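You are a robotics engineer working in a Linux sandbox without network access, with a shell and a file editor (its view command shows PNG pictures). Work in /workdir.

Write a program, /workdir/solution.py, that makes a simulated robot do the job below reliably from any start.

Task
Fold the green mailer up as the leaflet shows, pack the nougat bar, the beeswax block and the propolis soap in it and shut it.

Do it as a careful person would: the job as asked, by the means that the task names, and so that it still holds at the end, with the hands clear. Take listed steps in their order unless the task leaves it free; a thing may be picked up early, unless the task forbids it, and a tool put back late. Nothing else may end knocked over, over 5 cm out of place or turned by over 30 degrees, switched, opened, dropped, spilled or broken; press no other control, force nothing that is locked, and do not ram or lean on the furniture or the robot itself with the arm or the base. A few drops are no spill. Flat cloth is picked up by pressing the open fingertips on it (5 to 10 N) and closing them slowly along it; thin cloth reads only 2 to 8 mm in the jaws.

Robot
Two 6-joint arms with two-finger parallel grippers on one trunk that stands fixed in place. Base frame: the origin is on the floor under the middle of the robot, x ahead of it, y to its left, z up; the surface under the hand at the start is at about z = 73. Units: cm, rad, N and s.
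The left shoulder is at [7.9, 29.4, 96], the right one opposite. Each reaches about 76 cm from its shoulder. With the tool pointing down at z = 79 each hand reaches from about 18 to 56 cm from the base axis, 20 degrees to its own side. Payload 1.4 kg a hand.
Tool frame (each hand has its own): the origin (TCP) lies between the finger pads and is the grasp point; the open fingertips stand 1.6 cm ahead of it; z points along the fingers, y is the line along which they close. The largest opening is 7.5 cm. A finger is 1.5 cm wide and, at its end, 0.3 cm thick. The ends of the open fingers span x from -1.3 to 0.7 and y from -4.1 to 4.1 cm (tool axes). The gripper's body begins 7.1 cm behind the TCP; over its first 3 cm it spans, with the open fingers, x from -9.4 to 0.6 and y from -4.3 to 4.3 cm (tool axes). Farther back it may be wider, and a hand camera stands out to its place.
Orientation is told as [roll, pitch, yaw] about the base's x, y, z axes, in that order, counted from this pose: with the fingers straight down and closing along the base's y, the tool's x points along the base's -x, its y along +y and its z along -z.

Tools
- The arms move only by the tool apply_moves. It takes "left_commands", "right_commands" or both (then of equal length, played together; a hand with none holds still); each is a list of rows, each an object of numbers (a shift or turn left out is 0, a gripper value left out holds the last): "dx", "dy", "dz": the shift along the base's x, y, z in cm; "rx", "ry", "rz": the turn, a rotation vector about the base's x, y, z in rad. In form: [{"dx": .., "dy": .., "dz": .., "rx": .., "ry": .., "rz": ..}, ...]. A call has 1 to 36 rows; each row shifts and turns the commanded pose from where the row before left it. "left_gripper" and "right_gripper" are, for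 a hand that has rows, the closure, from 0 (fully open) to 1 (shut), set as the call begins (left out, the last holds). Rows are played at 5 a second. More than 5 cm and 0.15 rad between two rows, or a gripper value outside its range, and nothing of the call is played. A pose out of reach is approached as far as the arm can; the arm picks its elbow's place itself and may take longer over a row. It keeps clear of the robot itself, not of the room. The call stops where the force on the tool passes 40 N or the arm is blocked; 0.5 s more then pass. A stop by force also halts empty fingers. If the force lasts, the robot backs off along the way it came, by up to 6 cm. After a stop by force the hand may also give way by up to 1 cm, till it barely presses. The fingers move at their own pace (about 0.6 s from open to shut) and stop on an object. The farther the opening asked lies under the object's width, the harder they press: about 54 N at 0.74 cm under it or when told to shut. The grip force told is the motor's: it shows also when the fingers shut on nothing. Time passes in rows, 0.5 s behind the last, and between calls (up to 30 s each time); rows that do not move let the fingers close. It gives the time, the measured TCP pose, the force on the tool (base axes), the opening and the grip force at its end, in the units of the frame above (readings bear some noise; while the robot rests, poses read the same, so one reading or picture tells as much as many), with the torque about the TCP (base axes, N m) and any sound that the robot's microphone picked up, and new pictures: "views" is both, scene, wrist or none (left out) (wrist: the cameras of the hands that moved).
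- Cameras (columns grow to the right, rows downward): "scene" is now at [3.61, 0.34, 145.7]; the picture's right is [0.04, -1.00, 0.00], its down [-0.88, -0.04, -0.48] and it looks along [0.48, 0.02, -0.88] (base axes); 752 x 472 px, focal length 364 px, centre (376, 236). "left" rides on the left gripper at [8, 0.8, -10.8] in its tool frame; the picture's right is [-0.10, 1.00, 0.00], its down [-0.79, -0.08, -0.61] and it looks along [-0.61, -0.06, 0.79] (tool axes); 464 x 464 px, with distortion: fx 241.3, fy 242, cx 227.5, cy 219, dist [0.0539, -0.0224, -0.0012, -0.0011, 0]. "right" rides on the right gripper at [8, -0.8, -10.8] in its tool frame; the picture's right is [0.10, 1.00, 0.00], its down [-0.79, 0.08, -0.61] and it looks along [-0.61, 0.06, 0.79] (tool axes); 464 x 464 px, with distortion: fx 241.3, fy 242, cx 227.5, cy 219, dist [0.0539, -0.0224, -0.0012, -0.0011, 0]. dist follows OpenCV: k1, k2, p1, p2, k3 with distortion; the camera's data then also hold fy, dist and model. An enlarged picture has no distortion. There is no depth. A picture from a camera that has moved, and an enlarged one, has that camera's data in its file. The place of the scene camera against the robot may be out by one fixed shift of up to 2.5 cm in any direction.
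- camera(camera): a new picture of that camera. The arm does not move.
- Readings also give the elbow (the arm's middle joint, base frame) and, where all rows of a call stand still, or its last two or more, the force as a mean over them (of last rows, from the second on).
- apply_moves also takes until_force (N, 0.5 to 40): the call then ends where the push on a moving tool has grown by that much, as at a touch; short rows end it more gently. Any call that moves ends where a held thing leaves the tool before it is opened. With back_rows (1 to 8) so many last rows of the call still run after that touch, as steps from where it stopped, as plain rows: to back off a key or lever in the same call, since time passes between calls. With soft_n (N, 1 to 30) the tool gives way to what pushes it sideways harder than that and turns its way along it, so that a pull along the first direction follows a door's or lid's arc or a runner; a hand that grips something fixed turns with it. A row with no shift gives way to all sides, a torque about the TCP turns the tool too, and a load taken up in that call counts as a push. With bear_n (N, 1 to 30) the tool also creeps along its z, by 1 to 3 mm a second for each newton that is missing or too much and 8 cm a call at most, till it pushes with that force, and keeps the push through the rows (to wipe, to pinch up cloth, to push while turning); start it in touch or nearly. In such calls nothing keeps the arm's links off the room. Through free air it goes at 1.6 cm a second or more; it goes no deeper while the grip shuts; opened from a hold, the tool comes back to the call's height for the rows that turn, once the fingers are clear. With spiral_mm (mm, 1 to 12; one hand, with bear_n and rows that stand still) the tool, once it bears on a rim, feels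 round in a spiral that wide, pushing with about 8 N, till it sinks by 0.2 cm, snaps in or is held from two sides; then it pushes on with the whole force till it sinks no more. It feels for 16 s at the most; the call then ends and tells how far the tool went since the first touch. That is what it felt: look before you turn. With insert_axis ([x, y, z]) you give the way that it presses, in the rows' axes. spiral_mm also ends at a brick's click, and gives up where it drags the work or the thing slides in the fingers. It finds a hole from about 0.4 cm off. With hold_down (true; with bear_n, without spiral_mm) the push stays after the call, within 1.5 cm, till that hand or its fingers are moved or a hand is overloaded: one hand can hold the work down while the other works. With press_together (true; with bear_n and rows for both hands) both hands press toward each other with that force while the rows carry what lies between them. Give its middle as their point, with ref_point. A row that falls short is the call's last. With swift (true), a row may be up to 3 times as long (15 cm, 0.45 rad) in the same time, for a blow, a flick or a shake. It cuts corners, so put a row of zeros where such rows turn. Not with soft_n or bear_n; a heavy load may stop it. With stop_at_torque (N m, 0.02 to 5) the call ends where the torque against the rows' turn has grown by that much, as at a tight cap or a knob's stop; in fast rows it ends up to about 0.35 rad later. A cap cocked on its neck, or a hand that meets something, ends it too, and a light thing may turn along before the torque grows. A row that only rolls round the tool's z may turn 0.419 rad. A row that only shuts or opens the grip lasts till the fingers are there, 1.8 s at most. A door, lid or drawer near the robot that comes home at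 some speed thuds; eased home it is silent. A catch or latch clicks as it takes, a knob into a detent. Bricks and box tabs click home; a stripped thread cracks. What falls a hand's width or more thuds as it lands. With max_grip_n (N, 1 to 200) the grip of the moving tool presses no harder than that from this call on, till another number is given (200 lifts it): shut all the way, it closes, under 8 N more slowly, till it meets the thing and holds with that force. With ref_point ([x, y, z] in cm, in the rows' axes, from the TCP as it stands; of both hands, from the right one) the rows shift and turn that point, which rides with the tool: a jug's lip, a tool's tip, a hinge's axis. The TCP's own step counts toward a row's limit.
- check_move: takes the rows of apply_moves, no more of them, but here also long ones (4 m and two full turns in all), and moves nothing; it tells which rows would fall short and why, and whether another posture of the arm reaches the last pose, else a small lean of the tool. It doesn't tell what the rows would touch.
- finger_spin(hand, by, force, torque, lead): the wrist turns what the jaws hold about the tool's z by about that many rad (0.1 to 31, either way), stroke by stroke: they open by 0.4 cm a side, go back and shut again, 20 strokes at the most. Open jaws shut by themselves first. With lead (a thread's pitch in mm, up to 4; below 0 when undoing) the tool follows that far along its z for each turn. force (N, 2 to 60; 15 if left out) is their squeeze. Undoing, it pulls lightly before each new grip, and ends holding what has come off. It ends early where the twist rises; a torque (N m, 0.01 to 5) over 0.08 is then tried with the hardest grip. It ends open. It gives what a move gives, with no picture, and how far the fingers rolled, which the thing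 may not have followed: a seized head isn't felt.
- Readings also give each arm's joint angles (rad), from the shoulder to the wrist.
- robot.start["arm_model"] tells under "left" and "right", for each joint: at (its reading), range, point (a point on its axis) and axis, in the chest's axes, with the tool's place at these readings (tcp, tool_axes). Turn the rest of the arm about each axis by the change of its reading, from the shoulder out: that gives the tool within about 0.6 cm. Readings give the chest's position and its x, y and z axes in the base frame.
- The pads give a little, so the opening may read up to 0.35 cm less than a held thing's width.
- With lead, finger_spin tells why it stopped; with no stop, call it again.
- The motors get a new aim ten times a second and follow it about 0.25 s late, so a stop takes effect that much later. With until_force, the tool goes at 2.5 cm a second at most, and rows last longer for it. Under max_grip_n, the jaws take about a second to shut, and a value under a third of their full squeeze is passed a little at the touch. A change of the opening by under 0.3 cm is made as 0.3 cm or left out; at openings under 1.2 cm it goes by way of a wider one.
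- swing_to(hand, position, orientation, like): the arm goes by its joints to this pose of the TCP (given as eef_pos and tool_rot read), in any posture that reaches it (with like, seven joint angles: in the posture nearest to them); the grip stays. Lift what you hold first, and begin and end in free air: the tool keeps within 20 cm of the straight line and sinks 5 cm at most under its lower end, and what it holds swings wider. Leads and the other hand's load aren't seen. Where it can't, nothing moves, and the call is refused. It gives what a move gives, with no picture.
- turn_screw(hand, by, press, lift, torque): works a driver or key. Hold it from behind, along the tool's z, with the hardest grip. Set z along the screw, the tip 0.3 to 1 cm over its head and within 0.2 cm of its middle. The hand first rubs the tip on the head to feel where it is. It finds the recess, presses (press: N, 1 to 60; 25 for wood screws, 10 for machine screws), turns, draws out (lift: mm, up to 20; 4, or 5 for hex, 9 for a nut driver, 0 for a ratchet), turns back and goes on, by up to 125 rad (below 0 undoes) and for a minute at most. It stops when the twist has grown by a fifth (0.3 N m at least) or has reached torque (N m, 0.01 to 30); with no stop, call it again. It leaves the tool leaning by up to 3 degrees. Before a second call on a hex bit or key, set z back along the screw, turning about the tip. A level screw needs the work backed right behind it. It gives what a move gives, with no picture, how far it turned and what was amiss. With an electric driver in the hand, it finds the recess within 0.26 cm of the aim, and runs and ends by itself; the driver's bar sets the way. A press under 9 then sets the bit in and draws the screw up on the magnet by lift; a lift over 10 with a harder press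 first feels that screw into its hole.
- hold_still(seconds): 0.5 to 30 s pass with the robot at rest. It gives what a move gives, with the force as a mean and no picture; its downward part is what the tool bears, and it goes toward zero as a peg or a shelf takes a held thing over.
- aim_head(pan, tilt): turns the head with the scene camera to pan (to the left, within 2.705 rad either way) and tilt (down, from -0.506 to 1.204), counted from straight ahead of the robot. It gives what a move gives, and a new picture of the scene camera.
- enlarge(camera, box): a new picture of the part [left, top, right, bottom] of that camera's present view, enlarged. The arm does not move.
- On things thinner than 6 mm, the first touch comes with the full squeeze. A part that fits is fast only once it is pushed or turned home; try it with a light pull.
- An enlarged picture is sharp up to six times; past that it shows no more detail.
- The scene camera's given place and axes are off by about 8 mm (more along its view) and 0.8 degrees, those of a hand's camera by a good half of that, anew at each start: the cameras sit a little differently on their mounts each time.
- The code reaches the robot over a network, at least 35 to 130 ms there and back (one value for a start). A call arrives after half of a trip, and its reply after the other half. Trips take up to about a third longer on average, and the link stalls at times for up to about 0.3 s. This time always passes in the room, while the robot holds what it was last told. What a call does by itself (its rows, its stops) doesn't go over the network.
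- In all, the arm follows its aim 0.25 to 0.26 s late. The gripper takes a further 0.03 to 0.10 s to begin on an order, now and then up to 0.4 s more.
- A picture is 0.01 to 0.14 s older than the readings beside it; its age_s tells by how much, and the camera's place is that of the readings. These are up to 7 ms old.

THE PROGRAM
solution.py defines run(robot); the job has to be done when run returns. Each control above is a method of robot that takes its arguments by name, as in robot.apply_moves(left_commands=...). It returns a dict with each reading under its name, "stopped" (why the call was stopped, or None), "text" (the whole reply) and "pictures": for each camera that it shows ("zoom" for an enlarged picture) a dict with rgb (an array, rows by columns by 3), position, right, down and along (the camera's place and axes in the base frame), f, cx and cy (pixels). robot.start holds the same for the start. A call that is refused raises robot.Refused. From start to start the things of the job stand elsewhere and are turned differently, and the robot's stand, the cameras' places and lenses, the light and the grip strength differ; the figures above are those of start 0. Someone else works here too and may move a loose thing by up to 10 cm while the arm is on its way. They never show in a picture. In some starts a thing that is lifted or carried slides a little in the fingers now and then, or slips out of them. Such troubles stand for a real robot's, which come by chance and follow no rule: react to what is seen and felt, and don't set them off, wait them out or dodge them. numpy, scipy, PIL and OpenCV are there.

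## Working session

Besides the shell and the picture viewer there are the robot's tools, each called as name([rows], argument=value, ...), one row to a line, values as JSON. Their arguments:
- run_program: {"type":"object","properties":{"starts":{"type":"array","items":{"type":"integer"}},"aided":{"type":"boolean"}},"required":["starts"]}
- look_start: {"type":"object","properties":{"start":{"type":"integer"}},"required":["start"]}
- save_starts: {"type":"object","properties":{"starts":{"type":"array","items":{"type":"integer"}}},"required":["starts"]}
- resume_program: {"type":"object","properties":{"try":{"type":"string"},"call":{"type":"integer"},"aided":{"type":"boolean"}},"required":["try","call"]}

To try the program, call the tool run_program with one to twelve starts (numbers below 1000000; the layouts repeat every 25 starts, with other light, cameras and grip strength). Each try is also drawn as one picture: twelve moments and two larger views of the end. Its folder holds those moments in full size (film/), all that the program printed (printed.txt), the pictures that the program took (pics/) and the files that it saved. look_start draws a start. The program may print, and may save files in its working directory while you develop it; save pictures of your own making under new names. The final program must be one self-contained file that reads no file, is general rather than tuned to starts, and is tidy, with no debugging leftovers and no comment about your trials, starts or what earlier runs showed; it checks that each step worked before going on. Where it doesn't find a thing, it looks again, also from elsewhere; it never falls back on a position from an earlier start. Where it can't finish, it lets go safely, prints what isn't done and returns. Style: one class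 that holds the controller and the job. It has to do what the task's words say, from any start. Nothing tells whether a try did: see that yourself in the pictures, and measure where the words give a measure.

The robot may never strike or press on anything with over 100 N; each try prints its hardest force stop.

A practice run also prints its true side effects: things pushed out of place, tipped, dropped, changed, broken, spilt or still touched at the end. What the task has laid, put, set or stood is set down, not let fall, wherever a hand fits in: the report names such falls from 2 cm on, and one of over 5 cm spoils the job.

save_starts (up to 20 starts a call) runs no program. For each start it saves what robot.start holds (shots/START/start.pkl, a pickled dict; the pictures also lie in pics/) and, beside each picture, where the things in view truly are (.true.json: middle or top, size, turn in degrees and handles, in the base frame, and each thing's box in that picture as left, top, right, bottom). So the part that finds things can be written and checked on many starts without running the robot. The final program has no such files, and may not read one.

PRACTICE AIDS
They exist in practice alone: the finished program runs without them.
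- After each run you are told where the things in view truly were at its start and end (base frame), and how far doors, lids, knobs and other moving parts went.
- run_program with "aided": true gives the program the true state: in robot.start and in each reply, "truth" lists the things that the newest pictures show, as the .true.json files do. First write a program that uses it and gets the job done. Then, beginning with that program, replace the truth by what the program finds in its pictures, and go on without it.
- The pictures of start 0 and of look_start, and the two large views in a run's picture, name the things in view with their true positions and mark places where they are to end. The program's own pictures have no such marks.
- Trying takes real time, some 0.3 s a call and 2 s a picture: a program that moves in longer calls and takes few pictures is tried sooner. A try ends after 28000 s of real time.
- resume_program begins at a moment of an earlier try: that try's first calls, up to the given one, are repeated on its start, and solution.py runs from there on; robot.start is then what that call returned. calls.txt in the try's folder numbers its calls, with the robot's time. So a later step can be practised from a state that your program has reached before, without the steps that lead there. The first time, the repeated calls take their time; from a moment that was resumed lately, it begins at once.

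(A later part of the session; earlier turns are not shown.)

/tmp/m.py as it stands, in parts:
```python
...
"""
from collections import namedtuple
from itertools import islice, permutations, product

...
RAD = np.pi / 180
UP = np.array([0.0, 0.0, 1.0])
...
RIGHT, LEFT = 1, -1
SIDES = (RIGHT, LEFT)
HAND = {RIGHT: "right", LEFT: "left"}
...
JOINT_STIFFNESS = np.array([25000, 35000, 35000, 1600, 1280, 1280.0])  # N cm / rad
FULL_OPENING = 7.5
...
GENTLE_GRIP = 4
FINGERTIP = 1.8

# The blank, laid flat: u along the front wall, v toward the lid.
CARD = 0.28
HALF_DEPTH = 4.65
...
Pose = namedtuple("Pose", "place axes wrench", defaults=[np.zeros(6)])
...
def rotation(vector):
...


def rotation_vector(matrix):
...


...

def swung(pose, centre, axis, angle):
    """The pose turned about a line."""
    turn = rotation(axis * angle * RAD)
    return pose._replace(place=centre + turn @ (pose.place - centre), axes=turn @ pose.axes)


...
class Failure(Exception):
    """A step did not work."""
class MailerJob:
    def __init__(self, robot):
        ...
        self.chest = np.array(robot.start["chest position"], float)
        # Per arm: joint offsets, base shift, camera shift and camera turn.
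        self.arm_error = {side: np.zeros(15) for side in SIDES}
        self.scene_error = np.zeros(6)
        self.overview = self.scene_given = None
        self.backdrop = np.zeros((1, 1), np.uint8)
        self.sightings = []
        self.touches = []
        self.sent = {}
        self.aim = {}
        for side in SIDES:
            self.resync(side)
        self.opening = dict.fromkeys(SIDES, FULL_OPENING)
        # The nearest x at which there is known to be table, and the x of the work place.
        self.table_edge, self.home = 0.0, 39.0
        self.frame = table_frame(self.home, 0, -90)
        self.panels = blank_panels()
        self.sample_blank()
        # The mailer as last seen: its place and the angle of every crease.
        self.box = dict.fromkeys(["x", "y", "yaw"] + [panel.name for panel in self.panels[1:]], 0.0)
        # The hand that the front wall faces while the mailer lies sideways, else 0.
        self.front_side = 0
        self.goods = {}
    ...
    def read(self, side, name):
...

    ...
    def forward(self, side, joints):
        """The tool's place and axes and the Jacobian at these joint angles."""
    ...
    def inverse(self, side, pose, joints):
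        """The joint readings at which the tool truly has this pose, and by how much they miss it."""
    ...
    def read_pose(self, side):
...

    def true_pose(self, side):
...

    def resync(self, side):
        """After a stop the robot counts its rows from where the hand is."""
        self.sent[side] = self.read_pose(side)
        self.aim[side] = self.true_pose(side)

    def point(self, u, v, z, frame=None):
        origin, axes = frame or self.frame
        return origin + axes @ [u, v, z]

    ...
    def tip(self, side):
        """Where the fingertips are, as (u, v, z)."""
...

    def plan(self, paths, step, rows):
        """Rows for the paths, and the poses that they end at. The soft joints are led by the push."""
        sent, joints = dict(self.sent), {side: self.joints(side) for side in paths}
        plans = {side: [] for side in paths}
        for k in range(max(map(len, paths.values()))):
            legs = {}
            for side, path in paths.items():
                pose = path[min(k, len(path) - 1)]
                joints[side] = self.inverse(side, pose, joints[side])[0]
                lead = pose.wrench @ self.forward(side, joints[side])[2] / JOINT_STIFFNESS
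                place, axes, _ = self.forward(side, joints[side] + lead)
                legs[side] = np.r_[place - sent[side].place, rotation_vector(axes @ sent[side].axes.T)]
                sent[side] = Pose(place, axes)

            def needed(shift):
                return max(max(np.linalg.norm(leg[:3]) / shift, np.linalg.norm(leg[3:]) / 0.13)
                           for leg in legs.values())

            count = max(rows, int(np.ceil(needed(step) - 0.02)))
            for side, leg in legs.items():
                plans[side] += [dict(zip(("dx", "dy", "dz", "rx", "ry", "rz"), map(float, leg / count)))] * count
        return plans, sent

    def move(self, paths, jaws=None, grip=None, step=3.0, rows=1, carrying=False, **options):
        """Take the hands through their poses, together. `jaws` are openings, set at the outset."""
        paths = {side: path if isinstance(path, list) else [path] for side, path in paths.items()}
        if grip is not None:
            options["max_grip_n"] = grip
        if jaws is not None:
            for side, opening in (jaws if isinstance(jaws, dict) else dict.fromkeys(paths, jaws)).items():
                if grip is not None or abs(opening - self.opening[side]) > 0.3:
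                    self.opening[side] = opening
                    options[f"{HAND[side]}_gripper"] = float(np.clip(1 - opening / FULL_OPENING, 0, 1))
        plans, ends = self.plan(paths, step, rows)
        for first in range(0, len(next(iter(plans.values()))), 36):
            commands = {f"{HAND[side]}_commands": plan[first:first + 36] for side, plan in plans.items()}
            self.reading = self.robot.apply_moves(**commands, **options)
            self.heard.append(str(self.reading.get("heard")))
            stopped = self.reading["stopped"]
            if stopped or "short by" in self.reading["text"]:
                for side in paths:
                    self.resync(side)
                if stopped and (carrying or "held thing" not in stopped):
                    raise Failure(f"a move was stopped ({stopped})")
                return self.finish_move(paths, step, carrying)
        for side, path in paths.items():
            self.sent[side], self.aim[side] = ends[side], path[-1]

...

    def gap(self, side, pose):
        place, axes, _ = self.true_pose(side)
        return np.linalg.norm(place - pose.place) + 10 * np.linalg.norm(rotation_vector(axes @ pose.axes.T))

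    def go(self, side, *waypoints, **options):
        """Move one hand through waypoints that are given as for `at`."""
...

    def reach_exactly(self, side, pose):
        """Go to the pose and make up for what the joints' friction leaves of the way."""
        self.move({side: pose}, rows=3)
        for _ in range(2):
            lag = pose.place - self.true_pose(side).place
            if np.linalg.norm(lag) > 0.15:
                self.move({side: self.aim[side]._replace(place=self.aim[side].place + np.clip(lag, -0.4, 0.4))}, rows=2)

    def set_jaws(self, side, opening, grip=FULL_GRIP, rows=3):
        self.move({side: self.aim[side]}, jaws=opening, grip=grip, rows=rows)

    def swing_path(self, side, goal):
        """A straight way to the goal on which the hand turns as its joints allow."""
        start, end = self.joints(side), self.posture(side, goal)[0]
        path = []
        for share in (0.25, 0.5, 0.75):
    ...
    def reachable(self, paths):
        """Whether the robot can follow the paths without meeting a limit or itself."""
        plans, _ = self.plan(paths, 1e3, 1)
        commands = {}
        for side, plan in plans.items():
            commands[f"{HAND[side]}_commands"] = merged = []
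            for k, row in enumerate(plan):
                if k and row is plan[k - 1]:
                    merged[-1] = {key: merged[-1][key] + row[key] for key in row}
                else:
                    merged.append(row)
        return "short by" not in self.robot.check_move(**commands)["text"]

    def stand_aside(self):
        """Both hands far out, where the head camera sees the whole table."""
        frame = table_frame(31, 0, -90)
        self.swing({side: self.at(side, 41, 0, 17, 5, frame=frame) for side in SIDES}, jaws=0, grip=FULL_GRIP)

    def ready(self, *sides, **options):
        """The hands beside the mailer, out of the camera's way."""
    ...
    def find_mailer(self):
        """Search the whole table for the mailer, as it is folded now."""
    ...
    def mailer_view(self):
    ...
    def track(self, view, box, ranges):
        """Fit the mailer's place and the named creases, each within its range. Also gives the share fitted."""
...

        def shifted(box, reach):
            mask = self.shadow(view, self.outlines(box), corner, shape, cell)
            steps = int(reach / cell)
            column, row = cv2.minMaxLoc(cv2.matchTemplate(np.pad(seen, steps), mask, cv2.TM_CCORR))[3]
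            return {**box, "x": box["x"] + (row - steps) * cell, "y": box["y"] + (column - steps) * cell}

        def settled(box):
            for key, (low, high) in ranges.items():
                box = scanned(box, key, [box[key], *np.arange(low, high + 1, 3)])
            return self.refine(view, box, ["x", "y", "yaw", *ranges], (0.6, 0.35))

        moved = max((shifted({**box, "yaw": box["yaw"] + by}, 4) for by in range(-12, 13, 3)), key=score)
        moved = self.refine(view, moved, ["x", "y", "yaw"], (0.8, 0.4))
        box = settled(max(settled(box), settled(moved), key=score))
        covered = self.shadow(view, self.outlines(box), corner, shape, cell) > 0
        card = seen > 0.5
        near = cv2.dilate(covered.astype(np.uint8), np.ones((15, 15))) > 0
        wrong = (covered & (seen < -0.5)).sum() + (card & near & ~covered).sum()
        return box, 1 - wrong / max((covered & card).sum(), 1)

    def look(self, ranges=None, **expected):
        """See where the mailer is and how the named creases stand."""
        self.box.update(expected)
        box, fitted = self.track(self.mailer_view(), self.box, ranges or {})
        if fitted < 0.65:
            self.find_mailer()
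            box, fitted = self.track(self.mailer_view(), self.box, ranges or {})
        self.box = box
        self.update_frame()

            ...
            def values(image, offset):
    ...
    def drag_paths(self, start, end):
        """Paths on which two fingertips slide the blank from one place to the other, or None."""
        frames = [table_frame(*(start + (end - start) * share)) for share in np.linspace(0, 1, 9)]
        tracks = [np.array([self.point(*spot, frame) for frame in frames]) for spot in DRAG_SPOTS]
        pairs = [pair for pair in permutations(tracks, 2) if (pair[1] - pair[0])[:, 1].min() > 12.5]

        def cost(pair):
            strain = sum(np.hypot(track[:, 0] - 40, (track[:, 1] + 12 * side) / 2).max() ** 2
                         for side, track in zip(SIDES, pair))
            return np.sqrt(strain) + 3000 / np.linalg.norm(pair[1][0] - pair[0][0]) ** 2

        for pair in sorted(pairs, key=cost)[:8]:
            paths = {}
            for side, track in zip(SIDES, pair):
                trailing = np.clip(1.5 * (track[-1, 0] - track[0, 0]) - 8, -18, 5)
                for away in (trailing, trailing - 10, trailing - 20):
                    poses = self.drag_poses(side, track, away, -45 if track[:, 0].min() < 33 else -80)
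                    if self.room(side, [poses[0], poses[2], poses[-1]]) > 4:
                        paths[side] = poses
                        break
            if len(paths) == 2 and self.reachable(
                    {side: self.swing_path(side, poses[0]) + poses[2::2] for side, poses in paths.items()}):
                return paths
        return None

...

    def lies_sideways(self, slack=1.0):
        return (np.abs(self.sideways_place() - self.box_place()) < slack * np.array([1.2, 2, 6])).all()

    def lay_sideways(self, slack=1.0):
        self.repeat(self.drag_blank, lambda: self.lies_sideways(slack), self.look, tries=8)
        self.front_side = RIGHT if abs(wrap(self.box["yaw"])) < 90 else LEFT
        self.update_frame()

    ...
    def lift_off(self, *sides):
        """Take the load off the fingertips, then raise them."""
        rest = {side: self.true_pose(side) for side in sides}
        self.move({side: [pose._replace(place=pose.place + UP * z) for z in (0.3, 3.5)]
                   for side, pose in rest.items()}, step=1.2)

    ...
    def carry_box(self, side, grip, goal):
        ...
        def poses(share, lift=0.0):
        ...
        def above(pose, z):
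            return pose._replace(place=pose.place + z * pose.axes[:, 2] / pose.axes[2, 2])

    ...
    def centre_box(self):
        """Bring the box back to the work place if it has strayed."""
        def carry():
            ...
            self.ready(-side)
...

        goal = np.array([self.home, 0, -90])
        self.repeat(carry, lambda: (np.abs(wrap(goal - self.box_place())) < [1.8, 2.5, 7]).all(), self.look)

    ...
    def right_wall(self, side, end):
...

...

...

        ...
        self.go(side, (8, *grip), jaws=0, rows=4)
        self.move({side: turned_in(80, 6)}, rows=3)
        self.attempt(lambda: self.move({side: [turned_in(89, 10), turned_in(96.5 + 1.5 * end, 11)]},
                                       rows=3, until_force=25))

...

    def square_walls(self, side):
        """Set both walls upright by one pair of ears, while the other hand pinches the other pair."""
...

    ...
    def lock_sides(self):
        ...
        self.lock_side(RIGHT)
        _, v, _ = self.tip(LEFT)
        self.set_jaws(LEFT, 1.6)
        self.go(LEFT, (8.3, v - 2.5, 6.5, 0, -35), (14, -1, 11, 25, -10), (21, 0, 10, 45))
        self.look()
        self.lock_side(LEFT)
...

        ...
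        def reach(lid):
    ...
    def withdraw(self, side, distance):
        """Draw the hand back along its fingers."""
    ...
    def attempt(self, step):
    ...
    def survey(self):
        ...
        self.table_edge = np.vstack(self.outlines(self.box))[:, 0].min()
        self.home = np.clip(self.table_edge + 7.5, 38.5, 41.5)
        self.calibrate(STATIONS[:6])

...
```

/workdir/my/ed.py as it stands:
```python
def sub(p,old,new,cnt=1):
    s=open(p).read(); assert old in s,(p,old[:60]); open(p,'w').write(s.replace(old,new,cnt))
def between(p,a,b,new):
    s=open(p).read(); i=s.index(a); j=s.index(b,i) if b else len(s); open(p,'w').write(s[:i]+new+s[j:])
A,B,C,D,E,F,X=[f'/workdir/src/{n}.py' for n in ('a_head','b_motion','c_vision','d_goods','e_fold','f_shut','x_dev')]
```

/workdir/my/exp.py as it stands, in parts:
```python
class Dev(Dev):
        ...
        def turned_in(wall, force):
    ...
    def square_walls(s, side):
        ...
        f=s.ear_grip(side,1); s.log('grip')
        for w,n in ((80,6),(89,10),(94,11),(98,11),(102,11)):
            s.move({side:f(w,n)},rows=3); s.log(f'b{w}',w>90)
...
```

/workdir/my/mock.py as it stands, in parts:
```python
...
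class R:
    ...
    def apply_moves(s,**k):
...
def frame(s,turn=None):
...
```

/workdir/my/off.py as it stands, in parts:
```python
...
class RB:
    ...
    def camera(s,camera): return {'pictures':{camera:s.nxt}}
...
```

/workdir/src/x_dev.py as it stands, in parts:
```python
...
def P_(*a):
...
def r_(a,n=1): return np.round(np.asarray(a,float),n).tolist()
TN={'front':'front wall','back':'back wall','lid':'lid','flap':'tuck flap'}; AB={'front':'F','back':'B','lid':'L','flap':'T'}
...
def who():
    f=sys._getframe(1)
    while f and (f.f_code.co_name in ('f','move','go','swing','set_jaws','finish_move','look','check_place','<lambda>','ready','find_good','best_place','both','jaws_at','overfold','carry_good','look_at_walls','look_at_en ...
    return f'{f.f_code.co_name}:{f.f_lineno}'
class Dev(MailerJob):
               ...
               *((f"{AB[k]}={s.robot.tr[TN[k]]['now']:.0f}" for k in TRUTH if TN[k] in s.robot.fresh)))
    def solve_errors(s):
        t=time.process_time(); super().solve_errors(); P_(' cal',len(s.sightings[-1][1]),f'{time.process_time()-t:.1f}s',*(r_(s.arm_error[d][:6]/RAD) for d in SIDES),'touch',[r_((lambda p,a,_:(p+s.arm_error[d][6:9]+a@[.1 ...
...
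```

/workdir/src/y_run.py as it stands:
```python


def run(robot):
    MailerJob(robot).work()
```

```bash
cd /workdir && grep -n "until_force\|resync\|finish_move\|self.sent" src/*.py | grep -v "^src/b_motion" | cut -c1-160
python - <<'E'
exec(open('my/ed.py').read())
sub(A,"from collections import namedtuple\n","import re\nfrom collections import namedtuple\n")
sub(A,'''FINGERTIP = 1.8
''','''FINGERTIP = 1.8
ROW = ("dx", "dy", "dz", "rx", "ry", "rz")
''')
sub(A,'''        self.sent = {}
        self.aim = {}
        for side in SIDES:
            self.resync(side)
''','''        # Per hand: the pose from which the robot counts its rows, and the pose that is truly meant.
        self.sent = {side: self.read_pose(side) for side in SIDES}
        self.aim = {side: self.true_pose(side) for side in SIDES}
''')
between(B,"    def resync(self, side):","    def point(self","")
between(B,"    def plan(self, paths, step, rows):","    def gap(self",'''    def plan(self, paths, step, rows):
        """Rows of shifts and turns along the paths. The soft joints are led by as much as the push needs."""
        sent, joints = dict(self.sent), {side: self.joints(side) for side in paths}
        plans = {side: [] for side in paths}
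        for k in range(max(map(len, paths.values()))):
            legs = {}
            for side, path in paths.items():
                pose = path[min(k, len(path) - 1)]
                joints[side] = self.inverse(side, pose, joints[side])[0]
                lead = pose.wrench @ self.forward(side, joints[side])[2] / JOINT_STIFFNESS
                place, axes, _ = self.forward(side, joints[side] + lead)
                legs[side] = np.r_[place - sent[side].place, rotation_vector(axes @ sent[side].axes.T)]
                sent[side] = Pose(place, axes)
            needed = max(max(np.linalg.norm(leg[:3]) / step, np.linalg.norm(leg[3:]) / 0.13) for leg in legs.values())
            count = max(rows, int(np.ceil(needed - 0.02)))
            for side, leg in legs.items():
                plans[side] += [leg / count] * count
        return plans

    @staticmethod
    def commands(plans):
        return {f"{HAND[side]}_commands": [dict(zip(ROW, map(float, row))) for row in plan]
                for side, plan in plans.items()}

    def play(self, plans, **options):
        """Play the rows and keep track of the commanded poses. False if they were cut short."""
        for first in range(0, max(map(len, plans.values())), 36):
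            part = {side: plan[first:first + 36] for side, plan in plans.items()}
            self.reading = self.robot.apply_moves(**self.commands(part), **options)
            self.heard.append(str(self.reading.get("heard")))
            short = dict(re.findall(r"(left|right) hand out of reach[^:]*: row (\\d+)", self.reading["text"]))
            played = min(map(int, short.values()), default=36)
            for side in SIDES:
                for row in part.get(side, [])[:played]:
                    self.sent[side] = Pose(self.sent[side].place + row[:3], rotation(row[3:]) @ self.sent[side].axes)
                if self.reading["stopped"] or HAND[side] in short:
                    self.sent[side] = self.read_pose(side)
            if self.reading["stopped"] or short:
                return False
        return True

    def move(self, paths, jaws=None, grip=None, step=3.0, rows=1, carrying=False):
        """Take the hands through their poses, together. `jaws` are openings, set at the outset."""
        paths = {side: path if isinstance(path, list) else [path] for side, path in paths.items()}
        options = {} if grip is None else {"max_grip_n": grip}
        if jaws is not None:
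            for side, opening in (jaws if isinstance(jaws, dict) else dict.fromkeys(paths, jaws)).items():
                if grip is not None or abs(opening - self.opening[side]) > 0.3:
                    self.opening[side] = opening
                    options[f"{HAND[side]}_gripper"] = float(np.clip(1 - opening / FULL_OPENING, 0, 1))
        ends, rest = {side: path[-1] for side, path in paths.items()}, paths
        for _ in range(3):
            if self.play(self.plan(rest, step, rows), **options):
                break
            stopped = self.reading["stopped"]
            if stopped and (carrying or "held thing" not in stopped):
                self.aim.update({side: self.true_pose(side) for side in paths})
                raise Failure(f"a move was stopped ({stopped})")
            # A stop also takes the push off a hand that stood still.
            rest = {side: [self.aim[side]] for side in SIDES if stopped} | {
                side: self.way_ahead(side, path) for side, path in rest.items()}
            options, rows = {}, 2
        else:
            if max(self.gap(side, pose) for side, pose in ends.items()) > 3:
                self.aim.update({side: self.true_pose(side) for side in paths})
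                raise Failure("a hand did not get where it should")
        self.aim.update(ends)

    def way_ahead(self, side, path):
        """What is left of a path after the waypoint that is nearest to the hand."""
        nearest = int(np.argmin([self.gap(side, pose) for pose in path]))
        return path[min(nearest + 1, len(path) - 1):]

''')
between(B,"        plans, _ = self.plan(paths, 1e3, 1)","    def stand_aside",'''        plans = {side: [np.sum(list(same), axis=0) for _, same in groupby(plan, key=id)]
                 for side, plan in self.plan(paths, 1e3, 1).items()}
        return "short by" not in self.robot.check_move(**self.commands(plans))["text"]

''')
sub(A,"import islice, permutations","import groupby, islice, permutations")
sub(E,'''        self.attempt(lambda: self.move({side: [turned_in(89, 10), turned_in(96.5 + 1.5 * end, 11)]},
                                       rows=3, until_force=25))''','''        self.attempt(lambda: self.move({side: [turned_in(89, 10), turned_in(96.5 + 1.5 * end, 11)]}, rows=3))''')
sub(X,"'finish_move'","'play'")
sub(X,'''    def solve_errors(s):''','''    def ready(s,*sides,**k):
        super().ready(*sides,**k)
        for d in sides:
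            p=s.read_pose(d); e=[np.linalg.norm(p.place-s.sent[d].place),np.linalg.norm(rotation_vector(p.axes@s.sent[d].axes.T))/RAD]
            if e[0]>.45 or e[1]>1.6: P_('  DESYNC',s.robot.n,who(),HAND[d],r_(e,2))
    def solve_errors(s):''')
E
python -V; sed -i 's/((80,6),(89,10),(94,11),(98,11),(102,11))/((80,6),(89,10),(97,11))/' my/exp.py; python my/build.py from=109_start124:lock_sides halt exp
```

```text
src/a_head.py:155:        self.sent = {}
src/a_head.py:158:            self.resync(side)
src/d_goods.py:87:        self.move({side: [self.grasp_pose(grasp, place, back=back) for back in (3.3, 0)]}, step=1, until_force=16)
src/e_fold.py:326:                                       rows=3, until_force=25))
src/x_dev.py:29:    while f and (f.f_code.co_name in ('f','move','go','swing','set_jaws','finish_move','look','check_place','<lambda>','ready','find_good','best
Python 3.13.15
resume 109_start124 call 273
```

```bash
cd /workdir && python - <<'E'
exec(open('my/ed.py').read())
sub(B,"step=3.0, rows=1, carrying=False):","step=3.0, rows=1, carrying=False, **options):")
sub(B,'''        options = {} if grip is None else {"max_grip_n": grip}
''','''        if grip is not None:
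            options["max_grip_n"] = grip
''')
E
python my/build.py from=109_start124:lock_sides halt exp
```

```text
resume 109_start124 call 273
```

resume_program(try="109_start124", call=273, aided=true)

```text
start 124: the program ran to its end; ended at 422 s after 78 calls; force stops 0; side effects: parcel left front ear is still touched; parcel left back ear is still touched; picture: runs/113_start124/film.png
truly, at the start (base frame, cm): green mailer middle [33.4, -1.7, 73.1], turned -111.0 degrees; nougat bar middle [32.3, 23.6, 73.8], turned -120.0 degrees; green mailer inside top [33.7, -1.9, 73.3], turned -111.0 degrees; beeswax block middle [20.9, 15.3, 73.8], turned -113.0 degrees; propolis soap middle [30.1, -31.7, 73.9], turned -99.0 degrees; green mailer right outer wall middle [29.5, -11.7, 73.1], turned to -0.0 degrees (shut 90.0, open 0.0); green mailer right wall top middle [28.5, -14.3, 73.1], turned to -0.0 degrees (shut 90.0, open 0.0); green mailer right back ear middle [36.2, -13.5, 73.1], turned to 0.0 degrees (shut 90.0, open 0.0); green mailer right inner wall middle [27.6, -16.8, 73.1], turned to 0.0 degrees (shut 90.0, open 0.0); green mailer right front ear middle [23.3, -8.5, 73.1], turned to -0.0 degrees (shut 90.0, open 0.0); green mailer back wall middle [39.9, -4.2, 73.1], turned to -0.0 degrees (shut 90.0, open 0.0); green mailer right lid wing middle [43.2, -15.0, 73.1], turned to 0.0 degrees (shut 90.0, open 0.0); green mailer front wall middle [26.8, 0.8, 73.1], turned to 0.0 degrees (shut 90.0, open 0.0); green mailer left front ear middle [30.5, 10.1, 73.1], turned to -0.0 degrees (shut 90.0, open 0.0); green mailer lid middle [46.4, -6.7, 73.1], turned to -0.0 degrees (shut 90.0, open 0.0); green mailer left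 wall top middle [38.2, 10.9, 73.1], turned to -0.0 degrees (shut 90.0, open 0.0)
truly, at the end (base frame, cm): green mailer middle [39.9, -0.4, 73.4], turned -92.0 degrees; green mailer inside top [40.3, -0.4, 73.5], turned -92.0 degrees; propolis soap middle [39.8, -36.6, 73.9], turned -166.0 degrees; green mailer left front ear middle [37.5, 7.7, 75.4], turned to 89.8 degrees (shut 90.0, open 0.0); green mailer left outer wall middle [40.3, 10.2, 74.0], turned to 20.0 degrees (shut 90.0, open 0.0); green mailer left back ear middle [42.8, 7.5, 75.5], turned to 89.5 degrees (shut 90.0, open 0.0); green mailer left wall top middle [40.4, 12.8, 74.9], turned to 1.2 degrees (shut 90.0, open 0.0); green mailer right front ear middle [36.9, -8.4, 75.7], turned to 84.0 degrees (shut 90.0, open 0.0); green mailer left inner wall middle [40.5, 15.3, 75.9], turned to 1.3 degrees (shut 90.0, open 0.0); green mailer front wall middle [35.2, -0.2, 75.7], turned to 90.2 degrees (shut 90.0, open 0.0); green mailer right wall top middle [39.3, -12.8, 76.7], turned to 1.4 degrees (shut 90.0, open 0.0); green mailer back wall middle [44.5, -0.5, 75.9], turned to 91.1 degrees (shut 90.0, open 0.0); green mailer right inner wall middle [39.2, -14.8, 78.4], turned to 1.4 degrees (shut 90.0, open 0.0); green mailer left lid wing middle [45.8, 8.4, 82.6], turned to 0.0 degrees (shut 90.0, open 0.0); green mailer right outer wall middle [39.5, -10.6, 75.0], turned to 36.4 degrees (shut 90.0, open 0.0); green mailer right lid wing middle [45.1, -9.4, 82.8], turned to -1.5 degrees (shut 90.0, open 0.0)
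truly, parts that move: green mailer right outer wall turns from 90 (shut) to 0 (open) degrees: -0 at the start, -0 to 39.5 on the way, 36.4 at the end; green mailer right wall top turns from 90 (shut) to 0 (open) degrees: -0 at the start, -0 to 1.4 on the way, 1.4 at the end; green mailer right back ear turns from 90 (shut) to 0 (open) degrees: 0 at the start, 0 to 98.3 on the way, 85.2 at the end; green mailer right inner wall turns from 90 (shut) to 0 (open) degrees: 0 at the start, 0 to 1.4 on the way, 1.4 at the end; green mailer right front ear turns from 90 (shut) to 0 (open) degrees: -0 at the start, -0 to 100.4 on the way, 84 at the end; green mailer back wall turns from 90 (shut) to 0 (open) degrees: -0 at the start, -0 to 92.4 on the way, 91.1 at the end; green mailer right lid wing turns from 90 (shut) to 0 (open) degrees: 0 at the start, -1.7 to 0.1 on the way, -1.5 at the end; green mailer front wall turns from 90 (shut) to 0 (open) degrees: 0 at the start, 0 to 93.1 on the way, 90.2 at the end
```

```bash
cd /workdir && cat runs/113*/log.txt | cut -c1-170
```

```text
== lock_sides call 273 t 0
 L278 take_front_wall:1244 [40.2,-0.2,-90.8] 0.99 d[0.1,-0.1,0.2]
282 grip F73.8 B50.1 t0 r[3.19,3.61] a12.0 f1 l[-4.85,1.75] a-15.9 f2
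284 b80 F73.8 B74.0 t0 r[2.12,2.56] a-12.1 f7 l[-4.87,1.74] a-15.7 f2
286 b89 F73.7 B82.6 t0 r[1.68,2.04] a-20.6 f11 l[-4.87,1.74] a-15.7 f1
288 b97 F73.7 B90.5 t0 r[1.42,1.6] a-28.2 f13 l[-4.87,1.73] a-15.7 f0 vis 74.3 88.1
 L293 square_walls:1880 [40.3,-0.2,-91.2] 0.97 d[0.1,-0.1,-0.2] F=71 B=88 Lfe(90/78) Lbe(90/79) Lo(39/13) Rbe(69/97)
299 reach F69.5 B90.2 t0 r[1.37,1.59] a-28.3 f11 l[0.33,0.74] a-35.5 f1
301 shut F69.4 B90.2 t0 r[1.37,1.59] a-28.3 f12 l[0.29,0.74] a-35.4 f-0
303 light F69.5 B90.2 t0 r[1.37,1.59] a-28.3 f11 l[0.14,0.62] a-35.2 f5
305 unload F69.5 B90.3 t0 r[1.7,1.87] a-28.9 f-0 l[0.14,0.62] a-35.2 f4
307 open F69.5 B90.3 t0 r[1.66,1.94] a-28.5 f1 l[0.15,0.62] a-35.2 f5
309 away F69.5 B90.3 t0 r[-1.31,7.21] a-28.2 f-0 l[0.16,0.62] a-35.2 f6
312 grip F70.0 B90.5 t0 r[-2.37,2.85] a-39.5 f2 l[0.16,0.61] a-35.2 f5
314 f80 F76.4 B92.2 t2 r[-1.97,2.58] a-30.9 f11 l[0.23,0.62] a-35.2 f2
316 f85 F81.4 B92.3 t2 r[-1.84,2.3] a-25.7 f12 l[0.21,0.6] a-35.2 f0
318 f89 F85.5 B92.3 t1 r[-1.72,2.12] a-21.6 f11 l[0.18,0.59] a-35.1 f1 vis 87.9 89.6
321 f92 F88.5 B92.3 t1 r[-1.65,1.93] a-18.9 f12 l[0.15,0.57] a-35.0 f0 vis 90.7 89.8
324 f95 F91.4 B92.4 t1 r[-1.52,1.75] a-16.1 f11 l[0.13,0.55] a-35.0 f1 vis 93.6 89.9
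327 f98 F93.1 B92.4 t1 r[-1.5,1.67] a-12.8 f13 l[0.12,0.55] a-35.0 f3 vis 95.5 88.6
330 unload F93.0 B92.4 t1 r[-1.3,2.0] a-13.2 f0 l[0.12,0.56] a-35.0 f3 vis 95.3 88.4
333 back2 F92.5 B92.0 t1 r[-1.45,2.21] a-14.3 f-1 l[0.09,0.54] a-35.0 f4 vis 94.2 89.3
336 back4 F91.8 B91.6 t1 r[-1.86,2.29] a-15.8 f0 l[0.09,0.57] a-34.8 f5 vis 92.9 89.7
339 back6 F91.0 B91.3 t2 r[-2.14,2.31] a-17.3 f0 l[0.08,0.63] a-34.9 f8 vis 91.2 89.9
342 back8 F90.1 B91.0 t2 r[-2.37,2.45] a-18.7 f0 l[0.12,0.7] a-35.0 f8 vis 89.6 89.9
345 unload F90.1 B91.1 t3 r[-2.54,2.62] a-18.4 f1 l[0.09,0.7] a-34.9 f8
349 away F90.2 B91.1 t2 r[-4.24,8.45] a-18.9 f-1 l[0.07,0.67] a-34.8 f6 vis 90.0 89.8
END 350 421.1 5
F=90 B=91 Lfe=90 Lbe=90 Lo=20 Lt=1 Li=1 Lw=0 Rfe=84 Ro=36 Rt=1 Ri=1 Rw=-2
```

```bash
cd /workdir && for r in 107 118 100 105; do echo "# $r"; sed -n '/== lay_sideways/,/== recal/p' runs/103_start$r/log.txt | grep -v "^==" | cut -c1-140 | head -14; done; sed -n 229,237p src/c_vision.py
```

```text
# 107
 L57 drag_blank:1055 [56.5,11.2,112.7] 0.99 d[0.9,-0.5,-1.3]
  STOP 62 drag_blank:1062 None ["row 1 (row 1: the arm would meet the robot's body; short by 0.6 cm and 0.0 rad)"]
  STOP 63 drag_blank:1062 None ["row 1 (row 1: the arm would meet the robot's body; short by 0.7 cm and 0.017 rad)"]
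  STOP 64 lift_off:1087 None ["row 2 (row 2: the arm would meet the robot's body; short by 1.1 cm and 0.0 rad)"]
 L69 drag_blank:1066 [43.8,3.3,146.5] 0.99 d[0.7,-0.4,-0.5]
 L72 drag_blank:1055 [43.8,3.3,146.5] 0.99 d[0.7,-0.4,-0.5]
 L80 drag_blank:1066 [41.7,-1.4,164.1] 0.99 d[0.6,-0.4,-0.9]
 L83 drag_blank:1055 [41.7,-1.4,164.1] 0.99 d[0.6,-0.4,-0.9]
  STOP 87 drag_blank:1062 stopped in row 3 (left hand): the force on the tool passed its limit at 42 N (the readings are from after the stop
 LET GO 87 Failure('a move was stopped (stopped in row 3 (left hand): the force on the tool passed its limit at 42 N (the readings are from 
 L94 repeat:1690 [43.1,-0.3,172.0] 0.99 d[0.6,-0.4,-1.0]
 L97 drag_blank:1055 [43.1,-0.3,172.0] 0.99 d[0.6,-0.4,-1.0]
 L105 drag_blank:1066 [43.2,-0.2,174.6] 1.00 d[0.7,-0.4,-0.4]
 L108 drag_blank:1055 [43.1,-0.2,174.6] 0.99 d[0.6,-0.4,-0.4]
# 118
 L67 drag_blank:1055 [48.3,-4.6,9.3] 0.99 d[0.5,0.8,0.3]
  STOP 72 drag_blank:1062 None ["row 1 (row 1: the arm would meet the robot's body; short by 0.3 cm and 0.0 rad)"]
  STOP 73 drag_blank:1062 None ["row 1 (row 1: the arm would meet the robot's body; short by 0.6 cm and 0.017 rad)"]
  STOP 74 lift_off:1087 None ["row 2 (row 2: the arm would meet the robot's body; short by 1.1 cm and 0.0 rad)"]
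 LET GO 75 Failure('a hand did not get where it should')
  STOP 79 let_go:1670 None ["row 2 (row 2: the arm would meet the robot's body; short by 0.8 cm and 0.035 rad)"]
 L83 repeat:1690 [44.7,-0.0,17.9] 0.74 d[5.3,1.3,15.9]
 L86 drag_blank:1055 [39.8,-0.6,2.8] 1.00 d[0.4,0.7,0.8]
 LET GO 86 Failure('the mailer has moved')
 L93 repeat:1690 [39.8,-0.6,2.8] 0.99 d[0.4,0.7,0.8]
 L96 drag_blank:1055 [39.8,-0.6,2.7] 0.99 d[0.4,0.7,0.7]
 L104 drag_blank:1066 [39.8,-0.6,2.5] 0.99 d[0.5,0.7,0.5]
 L107 drag_blank:1055 [39.8,-0.6,2.6] 1.00 d[0.5,0.7,0.6]
 L115 drag_blank:1066 [39.7,-0.6,2.5] 1.00 d[0.4,0.7,0.5]
# 100
 L67 drag_blank:1055 [33.3,2.0,-113.4] 0.99 d[0.1,0.6,0.6]
 L75 drag_blank:1066 [37.7,0.2,-126.8] 0.75 d[0.2,0.5,14.2]
 L78 drag_blank:1055 [37.6,0.3,-141.2] 0.99 d[0.1,0.6,-0.2]
 LET GO 78 Failure('the mailer has moved')
 L85 repeat:1690 [37.6,0.3,-141.2] 0.99 d[0.1,0.6,-0.2]
 L88 drag_blank:1055 [37.7,0.3,-141.2] 0.99 d[0.2,0.6,-0.2]
 L96 drag_blank:1066 [36.5,-0.9,-155.5] 0.74 d[-2.1,0.0,16.5]
 L99 drag_blank:1055 [38.8,-0.3,-171.5] 0.99 d[0.2,0.6,0.5]
 LET GO 99 Failure('the mailer has moved')
 L106 repeat:1690 [38.8,-0.4,-171.5] 0.99 d[0.2,0.5,0.5]
 L109 drag_blank:1055 [38.8,-0.4,-171.5] 1.00 d[0.2,0.5,0.5]
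 L117 drag_blank:1066 [38.7,-0.1,-178.6] 0.99 d[0.2,0.5,0.4]
# 105
 L90 drag_blank:1055 [27.8,1.9,-35.1] 1.00 d[-0.8,0.0,-0.1]
 L98 drag_blank:1066 [33.5,1.2,-15.9] 0.89 d[-2.5,0.4,-5.9]
 L101 drag_blank:1055 [35.4,0.8,-10.3] 1.00 d[-0.6,-0.0,-0.3]
 LET GO 101 Failure('the mailer has moved')
 L108 repeat:1690 [35.3,0.8,-10.3] 1.00 d[-0.7,-0.0,-0.3]
 L111 drag_blank:1055 [35.4,0.8,-10.3] 1.00 d[-0.6,-0.0,-0.3]
 L119 drag_blank:1066 [38.1,-0.1,-1.8] 1.00 d[-0.7,-0.1,0.2]
    def find_mailer(self):
        """Search the whole table for the mailer, as it is folded now."""
        view = self.scene_view()
        start = {**self.box, "x": 40.0, "y": 0.0}
        box, share = self.search_mailer(view, start, range(-180, 180, 5), (15, -35), (110, 140), 0.5)
        if share < 0.4:
            raise Failure("the mailer is not to be seen")
        self.box = self.refine(view, box, ["x", "y", "yaw"], (1.5, 1.0, 0.6))
```

```bash
cd /workdir
python - <<'E'
exec(open('my/ed.py').read())
between(E,"        self.move({side: turned_in(80, 6)}, rows=3)","    def square_walls",'''        self.move({side: turned_in(80, 8)}, rows=3)
        self.attempt(lambda: self.move({side: [turned_in(89, 12), turned_in(100, 13)]}, rows=3))
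        self.ease_back(side, end, 4.5 - 0.7 * end, turned_in(90, 9).wrench)

    def ease_back(self, side, end, angle, wrench):
        """An ear meets the floor when its wall is a little past upright: turn the wall back by that much."""
        hinge, axis = self.point(0, end * HALF_DEPTH, 0.15), -end * self.frame.axes[:, 0]
        start, lead = self.true_pose(side)._replace(wrench=wrench), 0
        for _ in range(5):
            missing = angle - rotation_vector(self.true_pose(side).axes @ start.axes.T) @ axis / RAD
            if missing < 0.5:
                break
            lead += missing if lead else missing / 2
            self.move({side: swung(start, hinge, axis, lead)}, rows=3)

    def leave_wall(self, side, opening):
        """Open the jaws round a side wall or its ears and draw them off."""
        self.move({side: self.true_pose(side)}, rows=2)
        self.set_jaws(side, opening)
        self.withdraw(side, 7.5 - self.tip(side)[2])

''')
sub(E,'''        _, v, _ = self.tip(LEFT)
        self.set_jaws(LEFT, 1.6)
        self.go(LEFT, (8.3, v - 2.5, 6.5, 0, -35), (14, -1, 11, 25, -10), (21, 0, 10, 45))
''','''        self.leave_wall(LEFT, 1.6)
        self.go(LEFT, (14, -1, 11, 25, -10), (21, 0, 10, 45))
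''')
sub(E,"[1.2, 2, 6]","[1.8, 2, 6]")
sub(E,"[1.8, 2.5, 7]","[1.5, 2.5, 7]")
sub(E,'''                    {side: self.swing_path(side, poses[0]) + poses[2::2] for side, poses in paths.items()}):''',
'''                    {side: [*self.swing_path(side, poses[0]), *poses[2::2], shifted(poses[-1], [-1, 0, 1])]
                     for side, poses in paths.items()}):''')
between(E,"        for _ in range(2):\n            lags =","    def lies_sideways",'''        for _ in range(2):
            lags = {side: np.clip(poses[-1].place - self.true_pose(side).place, -1, 1) for side, poses in paths.items()}
            self.move({side: shifted(self.aim[side], lag * [1, 1, 0]) for side, lag in lags.items()}, step=0.8)
        self.lift_off(*SIDES)
        self.ready(*SIDES)
        self.look_for_blank()

    def look_for_blank(self):
        self.find_mailer()
        self.look()

''')
sub(E,"lambda: self.lies_sideways(slack), self.look, tries=8)","lambda: self.lies_sideways(slack), self.look_for_blank, tries=8)")
sub(E,"[pose._replace(place=pose.place + UP * z) for z in (0.3, 3.5)]\n                   for side","[shifted(pose, UP * z) for z in (0.3, 3.5)] for side")
sub(E,"return pose._replace(place=pose.place + z * pose.axes[:, 2] / pose.axes[2, 2])","return shifted(pose, z * pose.axes[:, 2] / pose.axes[2, 2])")
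sub(B,"self.aim[side]._replace(place=self.aim[side].place + np.clip(lag, -0.4, 0.4))","shifted(self.aim[side], np.clip(lag, -0.4, 0.4))")
sub(A,"def swung(pose",'''def shifted(pose, by):
    return pose._replace(place=pose.place + by)


def swung(pose''')
sub(C,"def shifted(box, reach):","def matched(box, reach):")
sub(C,"max((shifted({**box","max((matched({**box")
sub(C,'''        if fitted < 0.65:
            self.find_mailer()
            box, fitted = self.track(self.mailer_view(), self.box, ranges or {})
''','''        if fitted < 0.78:
            self.find_mailer()
            elsewhere, fitted_there = self.track(self.mailer_view(), self.box, ranges or {})
            box = elsewhere if fitted_there > fitted + 0.1 else box
''')
sub(F,"np.clip(self.table_edge + 7.5, 38.5, 41.5)","np.clip(self.table_edge + 7.5, 40, 41.5)")
sub(A,"0.0, 39.0","0.0, 40.0")
sub(X,"'look_at_walls',","'look_at_walls','look_for_blank',")
sub(X,'''    def solve_errors(s):''','''    def walls(s,tag):
        if not s.robot.tr: return
        fr=set()
        for c in ('scene','right','left'):
            if not {'front wall','back wall'}<=fr: s.robot.camera(camera=c); fr|=s.robot.fresh
        P_('  WALLS',s.robot.n,tag,*(f"{AB[k]}={s.robot.tr[TN[k]]['now']:.1f}" for k in ('front','back','right top') if TN[k] in fr),'t',s.robot.tr['green mailer']['tilt'])
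    def ease_back(s,*a):
        s.walls('floor'); super().ease_back(*a); s.walls('eased')
    def roll_side(s,side):
        super().roll_side(side); s.walls('rolled')
    def solve_errors(s):''')
E
grep -n "shifted\|_replace(place" src/*.py | cut -c1-150 | grep -v "^src/e_fold\|^src/a_head"; python my/build.py stop=pack_goods
```

```text
src/b_motion.py:167:                self.move({side: shifted(self.aim[side], np.clip(lag, -0.4, 0.4))}, rows=2)
src/c_vision.py:355:            return view._replace(place=view.place + change[:3], axes=rotation(change[3:]) @ view.axes)
src/d_goods.py:27:        return pose._replace(place=pose.place + back * pose.axes[:, 2] / pose.axes[2, 2])
src/d_goods.py:106:            self.move({side: pose._replace(place=pose.place + UP * (height - z))})
```

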